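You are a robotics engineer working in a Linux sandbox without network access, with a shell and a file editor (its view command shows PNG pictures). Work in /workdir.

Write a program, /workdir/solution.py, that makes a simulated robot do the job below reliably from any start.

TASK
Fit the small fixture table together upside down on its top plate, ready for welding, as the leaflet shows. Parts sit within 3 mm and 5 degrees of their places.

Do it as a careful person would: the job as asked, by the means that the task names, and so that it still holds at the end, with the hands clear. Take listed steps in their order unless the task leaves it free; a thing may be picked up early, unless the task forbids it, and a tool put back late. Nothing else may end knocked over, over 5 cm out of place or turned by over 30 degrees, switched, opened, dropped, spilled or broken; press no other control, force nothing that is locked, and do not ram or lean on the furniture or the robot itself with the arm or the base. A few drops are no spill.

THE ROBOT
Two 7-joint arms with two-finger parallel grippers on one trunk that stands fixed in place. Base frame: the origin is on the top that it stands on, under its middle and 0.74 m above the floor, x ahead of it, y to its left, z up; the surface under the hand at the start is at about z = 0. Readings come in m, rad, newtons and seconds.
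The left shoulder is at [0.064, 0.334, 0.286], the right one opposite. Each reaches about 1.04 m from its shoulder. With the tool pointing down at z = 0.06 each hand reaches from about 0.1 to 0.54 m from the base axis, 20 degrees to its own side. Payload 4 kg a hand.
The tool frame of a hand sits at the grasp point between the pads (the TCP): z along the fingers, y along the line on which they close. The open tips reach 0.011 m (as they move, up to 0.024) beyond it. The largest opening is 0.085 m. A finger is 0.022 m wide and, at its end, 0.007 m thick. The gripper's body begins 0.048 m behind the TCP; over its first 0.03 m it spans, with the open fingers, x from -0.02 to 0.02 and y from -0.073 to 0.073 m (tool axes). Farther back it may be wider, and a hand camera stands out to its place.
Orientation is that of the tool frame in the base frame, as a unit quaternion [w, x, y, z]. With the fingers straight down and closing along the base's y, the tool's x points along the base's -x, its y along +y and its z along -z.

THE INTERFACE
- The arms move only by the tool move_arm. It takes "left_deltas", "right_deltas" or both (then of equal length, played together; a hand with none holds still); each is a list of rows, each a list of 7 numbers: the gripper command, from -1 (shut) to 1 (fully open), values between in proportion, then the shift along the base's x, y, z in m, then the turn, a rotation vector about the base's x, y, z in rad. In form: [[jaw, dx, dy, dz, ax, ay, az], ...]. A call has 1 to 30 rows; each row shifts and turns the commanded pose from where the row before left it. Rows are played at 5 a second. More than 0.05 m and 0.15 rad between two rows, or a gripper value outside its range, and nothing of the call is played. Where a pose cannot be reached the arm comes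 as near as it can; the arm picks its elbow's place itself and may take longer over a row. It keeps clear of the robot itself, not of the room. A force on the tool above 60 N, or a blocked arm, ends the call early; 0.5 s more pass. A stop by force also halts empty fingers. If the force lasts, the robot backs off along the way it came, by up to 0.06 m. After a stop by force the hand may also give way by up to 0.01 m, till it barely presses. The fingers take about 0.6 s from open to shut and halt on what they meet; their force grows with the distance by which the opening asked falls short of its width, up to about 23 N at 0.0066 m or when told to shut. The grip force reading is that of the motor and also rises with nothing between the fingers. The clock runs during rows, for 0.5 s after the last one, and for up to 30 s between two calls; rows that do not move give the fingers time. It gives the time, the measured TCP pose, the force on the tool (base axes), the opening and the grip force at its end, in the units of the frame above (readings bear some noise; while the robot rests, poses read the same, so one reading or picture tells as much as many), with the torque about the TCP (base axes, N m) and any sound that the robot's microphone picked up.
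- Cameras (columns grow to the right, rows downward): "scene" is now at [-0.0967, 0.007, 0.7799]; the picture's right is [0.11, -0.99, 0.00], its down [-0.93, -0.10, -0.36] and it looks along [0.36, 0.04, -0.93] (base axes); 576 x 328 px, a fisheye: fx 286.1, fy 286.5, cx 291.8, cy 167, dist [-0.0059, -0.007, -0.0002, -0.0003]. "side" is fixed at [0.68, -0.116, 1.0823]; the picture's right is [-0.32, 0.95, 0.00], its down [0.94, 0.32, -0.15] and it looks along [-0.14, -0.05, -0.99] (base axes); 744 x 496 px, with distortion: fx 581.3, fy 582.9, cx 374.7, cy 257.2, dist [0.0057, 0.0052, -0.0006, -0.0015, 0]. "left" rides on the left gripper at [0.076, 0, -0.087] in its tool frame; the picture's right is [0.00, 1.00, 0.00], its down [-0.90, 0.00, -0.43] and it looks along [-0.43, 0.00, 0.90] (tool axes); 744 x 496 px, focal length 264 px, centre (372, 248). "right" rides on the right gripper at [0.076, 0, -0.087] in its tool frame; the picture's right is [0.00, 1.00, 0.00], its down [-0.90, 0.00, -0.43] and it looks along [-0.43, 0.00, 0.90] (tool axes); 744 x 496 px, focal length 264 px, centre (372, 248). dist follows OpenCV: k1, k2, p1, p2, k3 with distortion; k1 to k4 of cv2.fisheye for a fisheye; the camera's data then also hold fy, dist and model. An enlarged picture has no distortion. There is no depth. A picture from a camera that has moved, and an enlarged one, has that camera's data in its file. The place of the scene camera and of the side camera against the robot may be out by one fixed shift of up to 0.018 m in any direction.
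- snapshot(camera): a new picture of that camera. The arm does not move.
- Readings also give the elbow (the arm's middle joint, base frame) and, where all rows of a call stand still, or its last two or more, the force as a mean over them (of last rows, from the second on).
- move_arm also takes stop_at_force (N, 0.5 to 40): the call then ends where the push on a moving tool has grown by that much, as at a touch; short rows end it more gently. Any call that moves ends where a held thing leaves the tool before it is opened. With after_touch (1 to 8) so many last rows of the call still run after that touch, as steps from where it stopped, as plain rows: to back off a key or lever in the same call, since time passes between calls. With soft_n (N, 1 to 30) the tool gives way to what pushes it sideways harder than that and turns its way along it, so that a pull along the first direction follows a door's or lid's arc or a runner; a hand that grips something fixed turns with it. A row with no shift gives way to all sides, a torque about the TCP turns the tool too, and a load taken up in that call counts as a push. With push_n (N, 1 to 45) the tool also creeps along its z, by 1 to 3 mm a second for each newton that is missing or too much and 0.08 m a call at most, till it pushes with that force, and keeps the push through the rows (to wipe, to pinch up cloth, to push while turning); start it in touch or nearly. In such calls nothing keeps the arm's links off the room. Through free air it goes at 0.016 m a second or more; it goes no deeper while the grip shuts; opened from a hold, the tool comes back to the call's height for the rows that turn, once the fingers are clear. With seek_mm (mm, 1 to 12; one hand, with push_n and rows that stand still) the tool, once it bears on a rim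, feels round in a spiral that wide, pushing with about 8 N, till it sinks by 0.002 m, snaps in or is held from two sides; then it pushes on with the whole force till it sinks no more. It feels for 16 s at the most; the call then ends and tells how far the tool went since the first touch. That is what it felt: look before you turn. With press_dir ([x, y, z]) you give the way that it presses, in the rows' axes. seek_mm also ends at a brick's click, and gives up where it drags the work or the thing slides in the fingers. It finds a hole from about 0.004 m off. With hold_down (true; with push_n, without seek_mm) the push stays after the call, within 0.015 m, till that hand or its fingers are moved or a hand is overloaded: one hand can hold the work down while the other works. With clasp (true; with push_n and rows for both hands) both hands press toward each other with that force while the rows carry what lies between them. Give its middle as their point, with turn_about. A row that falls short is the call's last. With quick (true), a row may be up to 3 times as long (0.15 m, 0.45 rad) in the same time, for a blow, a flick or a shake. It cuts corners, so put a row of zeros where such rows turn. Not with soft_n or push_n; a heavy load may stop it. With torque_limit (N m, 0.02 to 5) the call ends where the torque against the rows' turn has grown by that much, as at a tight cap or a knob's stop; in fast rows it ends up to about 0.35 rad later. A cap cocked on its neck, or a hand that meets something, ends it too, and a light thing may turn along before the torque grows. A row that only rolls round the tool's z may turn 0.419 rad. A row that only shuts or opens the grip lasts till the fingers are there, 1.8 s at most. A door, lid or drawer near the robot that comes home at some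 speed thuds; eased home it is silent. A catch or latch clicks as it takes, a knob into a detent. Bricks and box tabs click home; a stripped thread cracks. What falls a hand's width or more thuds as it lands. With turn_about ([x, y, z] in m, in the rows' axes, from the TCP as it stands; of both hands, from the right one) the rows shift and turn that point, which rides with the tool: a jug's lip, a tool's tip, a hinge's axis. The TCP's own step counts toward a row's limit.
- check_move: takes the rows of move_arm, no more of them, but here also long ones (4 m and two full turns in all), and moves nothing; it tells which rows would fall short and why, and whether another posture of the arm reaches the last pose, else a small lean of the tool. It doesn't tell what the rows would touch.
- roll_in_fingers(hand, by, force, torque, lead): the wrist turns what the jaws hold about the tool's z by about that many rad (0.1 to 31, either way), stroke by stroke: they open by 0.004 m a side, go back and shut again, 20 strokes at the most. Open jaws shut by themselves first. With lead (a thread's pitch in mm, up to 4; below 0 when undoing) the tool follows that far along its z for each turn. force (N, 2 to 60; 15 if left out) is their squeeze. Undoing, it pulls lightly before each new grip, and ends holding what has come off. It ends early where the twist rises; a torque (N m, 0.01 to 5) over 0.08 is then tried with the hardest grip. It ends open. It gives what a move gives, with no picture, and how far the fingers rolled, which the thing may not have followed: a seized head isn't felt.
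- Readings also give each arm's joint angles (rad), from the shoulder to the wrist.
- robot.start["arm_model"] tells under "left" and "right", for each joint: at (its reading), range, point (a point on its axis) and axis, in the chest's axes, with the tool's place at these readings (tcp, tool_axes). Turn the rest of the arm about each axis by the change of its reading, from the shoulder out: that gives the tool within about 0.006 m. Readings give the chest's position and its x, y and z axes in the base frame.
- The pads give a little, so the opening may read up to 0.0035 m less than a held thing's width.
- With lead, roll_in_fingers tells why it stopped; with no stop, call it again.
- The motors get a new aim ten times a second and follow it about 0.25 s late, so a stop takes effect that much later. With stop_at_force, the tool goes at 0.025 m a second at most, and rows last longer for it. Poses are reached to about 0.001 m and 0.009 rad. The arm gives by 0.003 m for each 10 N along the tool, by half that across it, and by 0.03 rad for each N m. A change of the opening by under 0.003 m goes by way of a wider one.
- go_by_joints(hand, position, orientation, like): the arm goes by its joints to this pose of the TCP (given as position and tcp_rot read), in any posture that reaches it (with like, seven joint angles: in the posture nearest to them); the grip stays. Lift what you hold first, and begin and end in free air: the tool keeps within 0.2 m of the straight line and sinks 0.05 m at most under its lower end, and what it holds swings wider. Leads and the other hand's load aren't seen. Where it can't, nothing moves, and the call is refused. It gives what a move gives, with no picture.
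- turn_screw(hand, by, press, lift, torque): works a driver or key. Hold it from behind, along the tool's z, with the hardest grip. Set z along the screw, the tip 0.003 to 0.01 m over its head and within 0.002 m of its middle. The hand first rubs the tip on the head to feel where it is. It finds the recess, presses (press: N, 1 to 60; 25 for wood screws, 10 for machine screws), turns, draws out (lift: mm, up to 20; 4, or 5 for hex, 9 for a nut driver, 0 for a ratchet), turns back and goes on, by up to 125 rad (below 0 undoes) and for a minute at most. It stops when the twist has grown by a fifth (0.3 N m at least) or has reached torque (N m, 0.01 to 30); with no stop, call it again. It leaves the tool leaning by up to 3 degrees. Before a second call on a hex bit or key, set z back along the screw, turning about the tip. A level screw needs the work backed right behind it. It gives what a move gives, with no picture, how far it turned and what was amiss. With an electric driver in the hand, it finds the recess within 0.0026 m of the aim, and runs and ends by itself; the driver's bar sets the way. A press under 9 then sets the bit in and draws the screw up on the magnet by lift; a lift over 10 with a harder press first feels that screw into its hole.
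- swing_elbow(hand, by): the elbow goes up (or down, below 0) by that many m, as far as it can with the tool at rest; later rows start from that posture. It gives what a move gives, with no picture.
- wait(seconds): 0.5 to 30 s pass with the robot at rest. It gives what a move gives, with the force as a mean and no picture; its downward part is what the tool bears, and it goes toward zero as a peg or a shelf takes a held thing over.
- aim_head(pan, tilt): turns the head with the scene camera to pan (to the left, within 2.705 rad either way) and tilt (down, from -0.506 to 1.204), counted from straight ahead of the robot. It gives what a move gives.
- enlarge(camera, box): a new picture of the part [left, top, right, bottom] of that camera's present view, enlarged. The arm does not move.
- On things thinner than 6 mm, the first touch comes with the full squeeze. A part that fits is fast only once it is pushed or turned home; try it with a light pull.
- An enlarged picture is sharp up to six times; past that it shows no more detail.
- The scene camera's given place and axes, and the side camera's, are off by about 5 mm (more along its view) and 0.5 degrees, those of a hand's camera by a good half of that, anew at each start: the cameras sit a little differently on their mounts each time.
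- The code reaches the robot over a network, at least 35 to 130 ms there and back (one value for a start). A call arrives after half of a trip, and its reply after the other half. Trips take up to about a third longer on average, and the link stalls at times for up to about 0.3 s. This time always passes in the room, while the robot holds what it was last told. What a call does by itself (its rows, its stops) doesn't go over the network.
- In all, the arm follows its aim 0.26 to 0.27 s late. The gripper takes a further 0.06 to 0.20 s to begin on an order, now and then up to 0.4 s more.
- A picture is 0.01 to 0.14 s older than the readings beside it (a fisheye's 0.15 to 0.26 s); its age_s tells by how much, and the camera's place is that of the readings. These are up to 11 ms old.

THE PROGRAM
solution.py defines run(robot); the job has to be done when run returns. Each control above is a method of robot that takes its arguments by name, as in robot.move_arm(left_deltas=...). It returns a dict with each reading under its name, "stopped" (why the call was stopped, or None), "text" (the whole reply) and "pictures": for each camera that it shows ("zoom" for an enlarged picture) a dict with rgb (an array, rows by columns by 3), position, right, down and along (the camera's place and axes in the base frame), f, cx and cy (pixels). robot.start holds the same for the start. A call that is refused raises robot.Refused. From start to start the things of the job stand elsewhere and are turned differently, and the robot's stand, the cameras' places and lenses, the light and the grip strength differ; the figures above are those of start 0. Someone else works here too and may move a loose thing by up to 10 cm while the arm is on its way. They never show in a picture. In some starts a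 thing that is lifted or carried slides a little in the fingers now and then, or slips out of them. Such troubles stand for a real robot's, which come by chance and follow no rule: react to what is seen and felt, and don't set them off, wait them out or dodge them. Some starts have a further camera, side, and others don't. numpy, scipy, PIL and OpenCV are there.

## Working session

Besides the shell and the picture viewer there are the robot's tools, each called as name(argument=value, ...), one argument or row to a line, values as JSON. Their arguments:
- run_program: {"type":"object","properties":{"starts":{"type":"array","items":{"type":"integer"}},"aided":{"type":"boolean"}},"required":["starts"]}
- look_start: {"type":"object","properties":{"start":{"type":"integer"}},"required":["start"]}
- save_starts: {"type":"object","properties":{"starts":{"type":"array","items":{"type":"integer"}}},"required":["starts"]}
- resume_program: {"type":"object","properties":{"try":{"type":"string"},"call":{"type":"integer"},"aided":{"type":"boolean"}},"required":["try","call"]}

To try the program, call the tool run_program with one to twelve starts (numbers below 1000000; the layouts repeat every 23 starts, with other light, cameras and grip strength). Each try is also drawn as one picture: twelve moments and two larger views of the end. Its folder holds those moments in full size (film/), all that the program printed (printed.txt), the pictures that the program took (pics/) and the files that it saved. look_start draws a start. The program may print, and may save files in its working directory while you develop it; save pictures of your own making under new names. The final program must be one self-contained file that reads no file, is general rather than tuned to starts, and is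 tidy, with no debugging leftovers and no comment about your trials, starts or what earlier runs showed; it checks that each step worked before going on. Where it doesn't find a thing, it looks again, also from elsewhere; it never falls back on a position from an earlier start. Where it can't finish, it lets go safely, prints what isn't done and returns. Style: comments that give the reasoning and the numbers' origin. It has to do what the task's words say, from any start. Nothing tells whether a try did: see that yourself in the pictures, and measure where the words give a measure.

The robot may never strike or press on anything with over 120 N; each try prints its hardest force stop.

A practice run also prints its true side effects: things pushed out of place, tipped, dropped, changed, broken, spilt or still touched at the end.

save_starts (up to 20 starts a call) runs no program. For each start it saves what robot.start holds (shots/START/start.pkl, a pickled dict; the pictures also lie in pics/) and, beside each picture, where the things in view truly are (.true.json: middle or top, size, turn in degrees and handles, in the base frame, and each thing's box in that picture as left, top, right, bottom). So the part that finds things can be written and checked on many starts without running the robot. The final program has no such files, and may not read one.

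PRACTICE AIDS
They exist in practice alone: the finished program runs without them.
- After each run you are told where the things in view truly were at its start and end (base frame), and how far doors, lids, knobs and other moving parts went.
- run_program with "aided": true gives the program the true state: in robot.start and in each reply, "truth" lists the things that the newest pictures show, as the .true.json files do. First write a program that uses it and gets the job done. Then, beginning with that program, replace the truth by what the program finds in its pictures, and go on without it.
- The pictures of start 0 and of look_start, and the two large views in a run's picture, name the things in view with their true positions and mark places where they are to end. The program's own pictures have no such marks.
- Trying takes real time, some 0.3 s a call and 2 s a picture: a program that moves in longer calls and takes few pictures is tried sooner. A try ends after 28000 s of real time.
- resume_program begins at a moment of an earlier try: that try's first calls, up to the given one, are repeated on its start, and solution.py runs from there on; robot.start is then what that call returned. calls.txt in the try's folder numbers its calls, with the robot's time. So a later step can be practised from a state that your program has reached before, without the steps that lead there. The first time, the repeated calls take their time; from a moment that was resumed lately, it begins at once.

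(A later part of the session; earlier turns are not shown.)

```bash
cd /workdir; ls; ls dev dev/s runs | head -120; wc -l dev/s/*.py; cat dev/build.sh
```

```text
dev
pics
runs
shots
solution.py
start0
dev:
a2
aided1.py
base.py
build.sh
kin0.py
lg.py
mont.py
pf0.py
s
tv.py

dev/s:
10_geom.py
20_vision.py
30_arm.py
40_job.py
90_dev.py

runs:
003_start3
004_start3
005_start3
006_start3
007_start4
008_start4
009_start4
010_start4
011_start4
012_start0
012_start11
012_start7
013_start0
013_start1
013_start10
013_start11
013_start12
013_start2
013_start22
013_start5
013_start6
013_start7
013_start8
013_start9
014_start4
014_start9
015_start10
016_start24
016_start28
016_start30
  170 dev/s/10_geom.py
  183 dev/s/20_vision.py
  182 dev/s/30_arm.py
  483 dev/s/40_job.py
   74 dev/s/90_dev.py
 1092 total
#!/bin/bash
# build.sh [dev [extra file]]
cd /workdir/dev/s
python - "$@" <<'P'
import sys,glob
parts=[open(f).read().strip('\n') for f in sorted(glob.glob('[0-8]*.py'))]
s='\n\n\n'.join(parts)+'\n'
if len(sys.argv)>2: s+='\n\n'+open(sys.argv[2]).read()
if len(sys.argv)>1: s+=open('90_dev.py').read()
compile(s,'solution.py','exec'); open('/workdir/solution.py','w').write(s)
P
```

```bash
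cd /workdir; cat dev/s/10_geom.py dev/s/20_vision.py
```

```text
import itertools

import cv2
import numpy as np
from scipy.ndimage import gaussian_filter1d, map_coordinates
from scipy.optimize import minimize
from scipy.spatial.transform import Rotation

# ---------------------------------------------------------------- poses

UP = np.array([0.0, 0.0, 1.0])


def unit(v):
    v = np.asarray(v, float)
    return v / (np.linalg.norm(v, axis=-1, keepdims=True) + 1e-12)


def turn(v):
    return Rotation.from_rotvec(np.asarray(v, float)).as_matrix()


def rotvec(R):
    return Rotation.from_matrix(R).as_rotvec()


def wrap(angle):
    return (angle + np.pi) % (2 * np.pi) - np.pi


def heading(angle):
    return np.array([np.cos(angle), np.sin(angle), 0.0])


def bearing(v):
    return np.arctan2(v[1], v[0])


def at_height(p, z):
    return np.array([p[0], p[1], z])


class Pose:
    """A place p and axes R (columns); a @ b chains two poses, a(points) maps points."""

    def __init__(self, p=(0, 0, 0), R=np.eye(3)):
        self.p, self.R = np.array(p, float), np.array(R, float)

    def __matmul__(self, other):
        return Pose(self(other.p), self.R @ other.R)

    def __call__(self, points):
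        return np.asarray(points) @ self.R.T + self.p

    def __add__(self, shift):
        return Pose(self.p + shift, self.R)

    def inverse(self):
        return Pose(-self.p @ self.R, self.R.T)

    def nudged(self, x):
        """Shifted by x[:3] and turned by x[3:], both in its own axes."""
        return self @ Pose(x[:3], turn(x[3:]))


def level(p, yaw):
    return Pose(p, turn(yaw * UP))


# ---------------------------------------------------------------- the parts

class Shape:
    """A solid made of boxes (x0, x1, y0, y1, z0, z1), with points along its edges.

    Own axes: x along the part, y through it, z up as it is to stand; origin in its middle.
    """

    def __init__(self, name, colour, boxes):
        self.name, self.colour = name, colour
        self.boxes = np.array(boxes, float).reshape(-1, 3, 2)
        self.half = self.boxes[..., 1].max(0)
        rows = []
        for box, axis in itertools.product(self.boxes, range(3)):
            i, j = (axis + 1) % 3, (axis + 2) % 3
            count = max(3, round(np.ptp(box[axis]) / 0.005))
            for a, b, t in itertools.product((0, 1), (0, 1), (np.arange(count) + 0.5) / count):
                point = np.empty(3)
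                point[[axis, i, j]] = box[axis, 0] + t * np.ptp(box[axis]), box[i, a], box[j, b]
                rows.append((point, (2 * a - 1) * np.eye(3)[i], (2 * b - 1) * np.eye(3)[j]))
        rows = np.array(rows)
        # Where another box carries one of the two faces on, the edge is only a seam.
        step = 1e-4 * (rows[:, 1] - rows[:, 2])
        real = (self.distance(rows[:, 0] + step) > 0) & (self.distance(rows[:, 0] - step) > 0)
        self.edges = rows[real]         # point, and the normals of the two faces that meet there
        self.skin = rows[real, 0]

    def distance(self, points):
        gap = np.maximum(self.boxes[..., 0] - points[:, None], points[:, None] - self.boxes[..., 1])
        return np.linalg.norm(np.maximum(gap, 0), axis=2).min(1)


def rib_shape(name, length, tab_at, notches_at, notched_top):
    """4 mm sheet, 36 mm high on two tabs of 22 x 4 mm; notches of 5 x 18 mm."""
    cuts = sorted([-length / 2, length / 2]
                  + [s * n + d for n in notches_at for s in (-1, 1) for d in (-0.0025, 0.0025)])
    plain, notched = ((-0.016, 0.002), (0.002, 0.02))[::1 if notched_top else -1]
    outline = ([(cuts[0], cuts[-1], *plain)] + [(a, b, *notched) for a, b in zip(cuts[::2], cuts[1::2])]
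               + [(s * tab_at - 0.011, s * tab_at + 0.011, -0.02, -0.016) for s in (-1, 1)])
    shape = Shape(name, 'steel', [(a, b, -0.002, 0.002, c, d) for a, b, c, d in outline])
    # The mouth of each notch is chamfered by 2 mm, so its corners lie that far off.
    x, _, z = shape.edges[:, 0].T
    off = x - np.sign(x) * min_by_size(np.abs(x)[:, None] - notches_at, notches_at)
    depth = np.abs(z - (0.02 if notched_top else -0.016))
    mouth = np.abs(off) < 0.0046 - np.minimum(depth, 0.0022)
    corner = mouth & (depth < 1e-6) & (np.abs(shape.edges[:, 1:, 0]).sum(1) > 0)
    shape.edges[corner, 0, 0] += 0.002 * np.sign(off[corner])
    shape.edges = shape.edges[corner | ~mouth]
    return shape


def min_by_size(differences, values):
    return np.asarray(values)[np.abs(differences).argmin(1)]


LONG_AT = (0.0565, 0.092)       # inner and outer long ribs, from the plate's middle
SHORT_AT = (0.1015, 0.137)      # inner and outer short ribs
LONG = rib_shape('long rib', 0.296, 0.060, SHORT_AT, True)
SHORT = rib_shape('short rib', 0.206, 0.026, LONG_AT, False)
FRAME = Shape('leg frame', 'red', [(-0.0971, 0.0971, -0.015, 0.015, 0.0275, 0.0575)]
              + [(s * 0.07425 - 0.015, s * 0.07425 + 0.015, -0.015, 0.015, -0.0575, 0.0275) for s in (-1, 1)])


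def plate_shape():
    """Only the top face's rims: slots of 23 x 5 mm for the tabs, and eight holes of 16 mm."""
    shape = Shape('plate', 'steel', [(-0.15, 0.15, -0.105, 0.105, -0.0025, 0.0025)])
    rows = [row for row in shape.edges if row[1:, 2].sum() > 0]
    slots = ([(0.060, y, 0.0115, 0.0025) for y in LONG_AT] + [(x, 0.026, 0.0025, 0.0115) for x in SHORT_AT])
    for signs in itertools.product((-1, 1), (-1, 1), (1,)):
        for (x, y, a, b), side in itertools.product(slots, (-1, 1)):
            for t in np.linspace(-1, 1, 9 if a > b else 3)[1:-1]:
                rows.append(np.array([(x + t * a, y + side * b, 0.0025), UP, (0, -side, 0)]) * signs)
            for t in np.linspace(-1, 1, 9 if b > a else 3)[1:-1]:
                rows.append(np.array([(x + side * a, y + t * b, 0.0025), UP, (-side, 0, 0)]) * signs)
        for x, angle in itertools.product((0.025, 0.075), np.arange(20) * np.pi / 10):
            rows.append(np.array([0.008 * heading(angle) + (x, 0.025, 0.0025), UP, -heading(angle)]) * signs)
    shape.edges = np.array(rows)
    return shape


PLATE = plate_shape()


class Thing:
    """A shape at a pose in the base frame."""

    def __init__(self, shape, pose):
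        self.shape, self.pose = shape, pose

    def distance(self, points):
        return self.shape.distance(self.pose.inverse()(points))

    def hides(self, eye, points):
        """Which of the points it hides from the eye (rays against its boxes)."""
        into = self.pose.inverse()
        start = into(points)
        ray = into(eye) - start
        ray[np.abs(ray) < 1e-9] = 1e-9
        cross = (self.shape.boxes - start[:, None, :, None]) / ray[:, None, :, None]
        enter, leave = cross.min(3).max(2), cross.max(3).min(2)
        return ((enter < leave) & (leave > 0) & (enter < 1)).any(1)
# ---------------------------------------------------------------- seeing

def ramp(value, low, high):
    return np.clip((value - low) / (high - low), 0, 1)


class View:
    """One picture without distortion: its camera, and how much each pixel looks like a part."""

    def __init__(self, picture, correction=np.zeros(6), opening=None):
        axes = np.column_stack([picture['right'], picture['down'], picture['along']])
        self.given = Pose(picture['position'], Rotation.from_matrix(axes).as_matrix())
        self.camera = self.given.nudged(correction)
        self.f = picture['f']
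        self.centre = np.array([picture['cx'], picture['cy']]) - 0.5    # pixels counted at their middles
        # The cameras' colour casts differ, so each picture is balanced to make the bench's wood
        # (its commonest warm colour) come out as 160 : 133 : 94. Steel is then grey or bluish.
        rgb = picture['rgb'].astype(np.float32) + 6
        r, g, b = rgb.reshape(-1, 3).T
        wood = (r > 1.3 * b) & (r * b < 1.02 * g * g) & (g > 60)
        if wood.mean() > 0.03:
            rgb *= np.float32((160, 133, 94) / np.median(rgb.reshape(-1, 3)[wood], axis=0))
        r, g, b = np.log(cv2.GaussianBlur(rgb, (0, 0), 0.6)).transpose(2, 0, 1)
        self.rgb = rgb
        self.mask = {'steel': ramp(r - b, 0.42, 0.16), 'red': ramp(r - g, 0.4, 0.65)}
        self.wood = (np.abs(r - b - 0.56) < 0.16) & (np.abs(r - g - 0.2) < 0.09) & (g > np.log(50))
        self.clear = np.ones(r.shape, np.uint8)
        if opening is not None:
            self.blank_fingers(opening)

    def blank_fingers(self, opening):
        """The gripper's outline in its own camera, as tangents from the optical axis."""
        inner = opening / 2 / 0.125
        finger = [(inner - 0.015, 0.06), (inner + 0.13, 0.06), (inner + 0.24, 0.28), (inner + 0.47, 0.28),
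                  (inner + 1.3, 0.85), (inner + 1.3, 1.1), (-0.1, 1.1), (-0.1, 0.68), (inner - 0.015, 0.68)]
        for side in (-1, 1):
            cv2.fillPoly(self.clear, [np.int32(self.centre + self.f * np.array(finger) * (side, 1))], 0)

    def project(self, points, camera=None):
        x = (camera or self.camera).inverse()(points)
        return self.centre + self.f * x[..., :2] / np.maximum(x[..., 2:], 1e-3)

    def read(self, layer, pixels, outside=0.0):
        return map_coordinates(layer, [pixels[..., 1], pixels[..., 0]], output=np.float32, order=1, cval=outside)

    def shows(self, points):
        return self.read(self.clear, self.project(points)) > 0.99

    def outline(self, thing, others, creases=False):
        """The thing's edge points in sight (own axes); for each the outward normal in the picture,
        whether it is on the rim of the thing's image, and whether its edge runs lengthwise."""
        shape, eye = thing.shape, thing.pose.inverse()(self.camera.p)
        point, first, second = shape.edges.transpose(1, 0, 2)
        sight, along = eye - point, np.cross(first, second)
        facing = np.array([(sight * first).sum(1) > 0, (sight * second).sum(1) > 0])
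        rim = facing[0] != facing[1]
        out = unit(np.cross(along, sight))
        out *= np.sign((out * (first + second)).sum(1, keepdims=True))
        world = thing.pose(point + 3e-4 * (first + second))
        # Edges on the bench are left out: their shadows would shift them.
        use = (rim | (creases & facing.all(0))) & (world[:, 2] > 0.002) & self.shows(world)
        for other in [thing, *others]:
            use[use] = ~other.hides(self.camera.p, world[use])
        if shape is FRAME:
            # The tubes' long corners are rounded to 3 mm; the outline runs inside the sharp corner.
            rounded = np.abs(np.where(point[:, 2] > 0.027, along[:, 0], along[:, 2]))
            point = point + 0.003 * rounded[:, None] * (out - first - second)
        point, along, out = point[use], along[use], out[use]
        pixel = self.project(thing.pose(point))
        normal = unit(self.project(thing.pose(point + 1e-4 * along)) - pixel)[:, ::-1] * (-1, 1)
        normal *= np.sign(((self.project(thing.pose(point + 1e-4 * out)) - pixel) * normal).sum(1, keepdims=True))
        return point, normal, rim[use], np.abs(along[:, 0]) > 0.7

    def seek(self, thing, point, normal, rim, reach):
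        """Seeks each edge point within reach (m) across its edge; gives the pixels, and which were found."""
        pixel, mask = self.project(thing.pose(point)), self.mask[thing.shape.colour]
        span = max(1.5, reach * self.f / np.linalg.norm(self.camera.p - thing.pose.p))
        steps = np.arange(-round(2 * span) - 6, round(2 * span) + 7) / 2
        probes = (pixel[:, None, None] + steps[:, None, None] * normal[:, None, None]
                  + np.array([-1, 0, 1])[:, None] * (normal[:, ::-1] * (-1, 1))[:, None, None])

        def slope(layer, blur):
            return gaussian_filter1d(self.read(layer, probes, np.nan).mean(2), blur, 1, order=1, mode='nearest')

        strength = np.nan_to_num(np.sqrt(sum(slope(self.rgb[..., c], 1.3) ** 2 for c in range(3))))
        # Of the peaks, prefer a near one, and on a rim one where the part's colour ends.
        leaving = np.nan_to_num(-slope(mask, 2.5)) * 7 * rim[:, None]
        peak = (strength >= np.roll(strength, 1, 1)) & (strength > np.roll(strength, -1, 1)) & (np.abs(steps) <= span)
        merit = peak * np.sqrt(strength) * np.maximum(0, 0.3 + leaving) * np.exp(-0.5 * (steps / span) ** 2)
        best, rows = np.clip(merit.argmax(1), 1, len(steps) - 2), np.arange(len(point))
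        before, top, after = (strength[rows, best + k] for k in (-1, 0, 1))
        shift = steps[best] + 0.25 * (before - after) / np.minimum(before - 2 * top + after, -1e-6)
        pixel = pixel + shift[:, None] * normal
        return pixel, (merit.max(1, initial=0) > 0) & (top > 3) & (self.read(mask, pixel - 1.2 * normal) > 0.4)

    def bars(self, shape, height, around, radius, count):
        """Rough poses of the shape's main bar, lying level at that height near a point.

        The picture is laid flat at that height and turned in steps; a bar has the part's colour
        along its core, and not on its flanks nor past its ends. A rib's flanks are taken halfway
        to its neighbours in the rack, 45 mm away.
        """
        core, flank = {PLATE: (0.095, 0.118), FRAME: (0.011, 0.034)}.get(shape, (0.001, 0.0225))
        cell = 0.004 if shape is PLATE else 0.002
        half = round((radius + shape.half[0] + 0.03) / cell)
        axis = np.arange(-half, half + 1) * cell
        grid = np.stack([*np.meshgrid(around[0] + axis, around[1] + axis), np.full((len(axis),) * 2, height)], -1)
        flat = self.read(np.where(self.clear, self.mask[shape.colour], 0.4), self.project(grid), 0.4)
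        length, width, aside = (round(v / cell) for v in (shape.half[0] - 0.004, core, flank))
        beyond, too_far, hits = round((shape.half[0] + 0.022) / cell), np.hypot(axis, axis[:, None]) > radius, []
        for yaw in np.radians(np.arange(0, 180, 1.5)):
            turned = cv2.warpAffine(flat, cv2.getRotationMatrix2D((half, half), np.degrees(yaw), 1), flat.shape)
            body, strip, end = (cv2.blur(turned, (2 * a + 1, 2 * b + 1))
                                for a, b in ((length, width), (length, 1), (3, max(1, width))))
            score = (body - 0.35 * (np.roll(strip, aside, 0) + np.roll(strip, -aside, 0))
                     - 0.15 * (np.roll(end, beyond, 1) + np.roll(end, -beyond, 1)))
            score[too_far] = 0
            for row, col in np.argwhere((score > 0.35) & (score == cv2.dilate(score, np.ones((9, 25))))):
                hits.append((score[row, col], yaw, axis[col], axis[row]))
        poses = []
        for _, yaw, x, y in sorted(hits, reverse=True)[:100 * count]:
            pose = level(at_height(around, height), yaw) @ Pose((x, y, 0))
            if len(poses) < count and not any(in_line(pose, other, 0.02) for other in poses):
                poses.append(pose)
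        return poses


def in_line(a, b, within):
    """Whether two long things at these poses would take up the same ground."""
    return np.all(np.abs(b.R.T @ at_height(a.p - b.p, 0))[:1] < 0.1) and abs(a.R[:, 0] @ b.R[:, 0]) > 0.95 \
        and abs(np.cross(b.R[:, 0], a.p - b.p)[2]) < within


def slide(thing, views, others, reach):
    """Shifts the thing lengthwise to where its ends and notches best part its colour from the rest."""
    shifts = np.arange(-reach, reach, 0.0005)
    score = -np.abs(shifts)
    for view in views:
        point, normal, rim, lengthwise = view.outline(thing, others)
        pixel = view.project(thing.pose(point[~lengthwise] + shifts[:, None, None] * (1, 0, 0)))
        for side in (-1, 1):
            score -= side * view.read(view.mask[thing.shape.colour], pixel + 2 * side * normal[~lengthwise], 0.5).sum(1)
    thing.pose = thing.pose @ Pose((shifts[score.argmax()], 0, 0))


def fit(thing, views, others, give, reach=0.004, calibrate=False):
    """Moves the thing till its edges lie on those in the views.

    give: how far its pose may be off (shifts and turns in its own axes). With calibrate, the
    common error of the views' camera mount is solved for as well and put into the views.
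    Returns the share of its lengthwise edges that lie within a pixel, and that of the others.
    """
    start, x = thing.pose, np.zeros(12 if calibrate else 6)
    spread = np.r_[give, [0.005] * 3, [0.01] * 3][:len(x)]      # the mount: as stated for the robot
    for span in (reach, reach / 2, reach / 4, 0, 0):
        seen, lengthwise, hit = [], [], []
        for view in views:
            point, normal, rim, runs = view.outline(thing, others, span == 0 and thing.shape in (LONG, SHORT))
            pixel, found = view.seek(thing, point, normal, rim, span)
            seen.append((view, point[found], pixel[found], normal[found]))
            lengthwise += list(runs)
            hit += list(found)

        def misses(x):
            pose = start.nudged(x[:6])
            return np.concatenate([((view.project(pose(point), view.given.nudged(x[6:]) if calibrate else None)
                                     - pixel) * normal).sum(1) for view, point, pixel, normal in seen])

        # Robust weights, scaled to the span: a miss of a third of it counts half.
        scale = max(0.4, span * views[0].f / np.linalg.norm(views[0].camera.p - start.p) / 3)
        for _ in range(4):
            miss = misses(x)
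            slopes = np.column_stack([(misses(x + 1e-6 * e) - miss) / 1e-6 for e in np.eye(len(x))])
            weighted = slopes.T / (scale ** 2 + miss ** 2) / 4      # neighbouring points err together
            x -= np.linalg.solve(weighted @ slopes + np.diag(spread ** -2.0), weighted @ miss + x / spread ** 2)
        thing.pose = start.nudged(x[:6])
        if calibrate:
            for view in views:
                view.camera = view.given.nudged(x[6:])
    thing.error = np.sqrt(np.diag(np.linalg.inv(weighted @ slopes + np.diag(spread ** -2.0))))[:6]
    lengthwise, hit = np.array(lengthwise, bool), np.array(hit, bool)
    hit[hit.copy()] = np.abs(misses(x)) < 1
    return hit[lengthwise].sum() / max(20, lengthwise.sum()), hit[~lengthwise].sum() / max(6, (~lengthwise).sum())
```

```bash
cd /workdir; cat dev/s/30_arm.py
```

```text
# ---------------------------------------------------------------- the arm

# The hand camera's mount, from the robot's description: place, then right, down and along.
CAMERA = Pose((0.076, 0, -0.087), np.array([(0, 1, 0), (-0.9028, 0, -0.4301), (-0.4301, 0, 0.9028)]).T)
WRIST = 0.3095              # from the wrist's centre to the TCP
SPAN = (0.267, 0.721)       # shoulder to wrist with the elbow a little inside its limits
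TWIST = 2.0                 # hand's turn from the arm's plane that leaves the last joint room to spare
SHUT, OPEN = -1.0, 1.0


def jaw_for(width):
    return width / 0.0425 - 1


def down(yaw, lean=0.0):
    """Fingers down with the camera's side toward yaw; lean swings the tips toward that side."""
    c, s = np.cos(yaw), np.sin(yaw)
    return np.array([[c, s, 0], [s, -c, 0], [0, 0, -1.0]]) @ turn((0, lean, 0))


def yaw_of(R):
    """The yaw from which the least tilt leads to this hand orientation."""
    return np.arctan2(R[0, 1] + R[1, 0], R[0, 0] - R[1, 1])


def gripper_skin(width):
    """Points on the hand in tool axes: fingers, links, body, camera and wrist, as (x range, y, z)."""
    half, body = width / 2, 0.066 + 0.007 * width / 0.085
    tip = 0.024 - 0.013 * (width / 0.085) ** 2
    rows = [(-0.011, 0.011, y, z) for y in (half + 0.001, half + 0.007) for z in (tip, tip - 0.012, tip - 0.024)]
    rows += [(-0.014, 0.014, half + 0.016, -0.018), (-0.018, 0.018, min(body, half + 0.04), -0.034)]
    rows += [(-0.02, 0.02, y, z) for y in np.linspace(0.01, body, 5) for z in (-0.048, -0.063, -0.078)]
    rows += [(0.04, 0.11, y, z) for y in (0.01, 0.03) for z in (-0.07, -0.095, -0.12)]
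    points = [(x, side * y, z) for a, b, y, z in rows for side in (-1, 1) for x in np.linspace(a, b, 3 + 3 * (a > 0))]
    points += [0.05 * heading(a) + z * UP for a in np.arange(10) * np.pi / 5 for z in np.arange(-0.1, -0.36, -0.025)]
    return np.array(points)


class Arm:
    """Moves one hand by absolute poses, and keeps track of the pose last commanded (aim)."""

    def __init__(self, robot, side):
        self.robot, self.side = robot, side
        model = robot.start['arm_model'][side]
        chest = Pose(robot.start['chest position'], np.transpose(robot.start['chest axes']))
        self.zero, self.limits = np.array(model['at']), np.transpose(model['range'])
        self.points, self.axes = chest(model['point']), unit(np.array(model['axis']) @ chest.R.T)
        self.tool = chest @ Pose(model['tcp'], Rotation.from_matrix(np.transpose(model['tool_axes'])).as_matrix())
        self.shoulder = at_height(self.points[0], self.points[1, 2])
        self.jaw, self.correction = OPEN, np.zeros(6)
        self.take(robot.start)
        self.aim = self.pose

    def take(self, reply):
        w, x, y, z = reply[self.side + '_tcp_rot']
        self.pose = Pose(reply[self.side + '_position'], Rotation.from_quat([x, y, z, w]).as_matrix())
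        self.opening, self.stopped = reply[self.side + '_opening'], reply.get('stopped')

    def view(self):
        picture = self.robot.snapshot(camera=self.side)['pictures'][self.side]
        return View(picture, self.correction, self.opening)

    # -- postures

    def forward(self, angles):
        """The tool's pose at these joint angles, and each joint's point and axis."""
        chain, points, axes = Pose(), [], []
        for point, axis, angle in zip(self.points, self.axes, angles - self.zero):
            points.append(chain(point))
            axes.append(chain.R @ axis)
            chain = chain @ Pose(point, turn(angle * axis)) @ Pose(-point)
        return chain @ self.tool, np.array(points), np.array(axes)

    def elbow_up(self, goal):
        """Joint angles for the pose with the upper arm untwisted (damped least squares)."""
        free, solutions = [0, 1, 3, 4, 5, 6], []
        for roll in (-2, 0, 2):
            angles = np.array([self.azimuth(goal.p) * np.sign(self.axes[0, 2]), 0.5, 0, 1.4, 0, 1.2, roll])
            for _ in range(50):
                pose, points, axes = self.forward(angles)
                miss = np.r_[goal.p - pose.p, 0.3 * rotvec(goal.R @ pose.R.T)]
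                slopes = np.hstack([np.cross(axes, pose.p - points), 0.3 * axes])[free].T
                step = slopes.T @ np.linalg.solve(slopes @ slopes.T + 2e-4 * np.eye(6), miss)
                angles[free] += step / max(1, np.abs(step).max() / 0.4)
                angles = np.clip(angles, self.limits[0] + 0.02, self.limits[1] - 0.02)
            solutions.append((np.linalg.norm(miss), list(angles)))
        return min(solutions)[1]

    def by_joints(self, angles):
        pose = self.forward(np.array(angles))[0]
        x, y, z, w = Rotation.from_matrix(pose.R).as_quat().tolist()
        self.take(self.robot.go_by_joints(hand=self.side, position=pose.p.tolist(), orientation=[w, x, y, z],
                                          like=[float(a) for a in angles]))
        self.aim = self.pose

    def park(self):
        """Upper arm upright and turned a little outward: out of the head's view and of the other's way."""
        self.by_joints([-0.15 * np.sign(self.shoulder[1] * self.axes[0, 2]), 0.02, 0, 1.0, 0, 0.7, 0])

    # -- reach

    def azimuth(self, p):
        return bearing(p - self.shoulder)

    def reaches(self, pose):
        return SPAN[0] <= np.linalg.norm(pose((0, 0, -WRIST)) - self.shoulder) <= SPAN[1]

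    def twist(self, pose):
        return wrap(yaw_of(pose.R) - self.azimuth(pose((0, 0, -WRIST))))

    def within_reach(self, pose, about=None):
        """The pose, tilted about its TCP (or another point) as little as brings it within reach."""
        about = pose.p if about is None else about
        axis = unit(np.cross(UP, about - self.shoulder))
        for angle, sign in itertools.product(np.arange(0, 0.8, 0.01), (1, -1)):
            tilted = Pose(about, turn(sign * angle * axis)) @ (pose + -about)
            if self.reaches(tilted):
                return tilted
        return pose

    def facing(self, target, yaw, lean, distance):
        """The hand's pose that has its camera look at the target from that distance."""
        pose = Pose(target, down(yaw, lean)) @ Pose(-CAMERA((0, 0, distance)))
        return self.within_reach(pose, target)

    # -- moves

    def move(self, poses, step=0.049, **options):
        """Straight from pose to pose in rows of at most step; tells whether it ran to the end."""
        rows = []
        for pose in poses:
            change = np.r_[pose.p - self.aim.p, rotvec(pose.R @ self.aim.R.T)]
            count = int(np.ceil(max(1, np.linalg.norm(change[:3]) / step, np.linalg.norm(change[3:]) / 0.149)))
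            rows += [[float(self.jaw), *(change / count).tolist()]] * count
            self.aim = pose
        for first in range(0, len(rows), 30):
            self.take(self.robot.move_arm(**{self.side + '_deltas': rows[first:first + 30]}, **options))
            if self.stopped:
                self.aim = self.pose
                return False
        if 'push_n' in options:         # the push moves the commanded height by itself
            self.aim = Pose(at_height(self.aim.p, self.pose.p[2]), self.aim.R)
        return True

    def grip(self, jaw):
        self.jaw = jaw
        self.move([self.aim])

    def feel(self, pose, force=5):
        """Goes slowly toward the pose; tells whether it touched something on the way."""
        return not self.move([pose], step=0.005, stop_at_force=force)

    def own_up(self):
        """Takes the measured pose as the commanded one, so that the next move makes up for the
        difference. Only after a slow move: a fast one leaves a lag that goes by itself."""
        self.aim = self.pose

    def path(self, goal, height, via=None):
        """Poses up to the height, across (turning over the point via, if given) and down to the goal.

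        The yaw is counted from the arm's plane, so the hand never turns through its last joint's stop.
        """
        def state(pose):
            yaw, azimuth = yaw_of(pose.R), self.azimuth(pose((0, 0, -WRIST)))
            return np.r_[pose.p, azimuth + wrap(yaw - azimuth), rotvec(down(yaw).T @ pose.R)]

        first, last = state(self.aim), state(goal)
        way = [first, first.copy(), last.copy(), last]
        for middle in way[1:3]:
            middle[2] = max(middle[2], height)
        if via is not None:
            way[2:2] = [np.r_[via[:2], height, yaw, last[4:]] for yaw in (first[3], last[3])]
        poses = []
        for a, b in zip(way, way[1:]):
            size = max(np.linalg.norm(b[:3] - a[:3]) / 0.044, np.linalg.norm(b[3:] - a[3:]) / 0.13)
            if size > 0.001:
                for x in np.linspace(a, b, int(np.ceil(size)) + 1)[1:]:
                    poses.append(self.within_reach(Pose(x[:3], down(x[3]) @ turn(x[4:]))))
        return poses

    def travel(self, goal, height, via=None):
        return self.move(self.path(goal, height, via))
```

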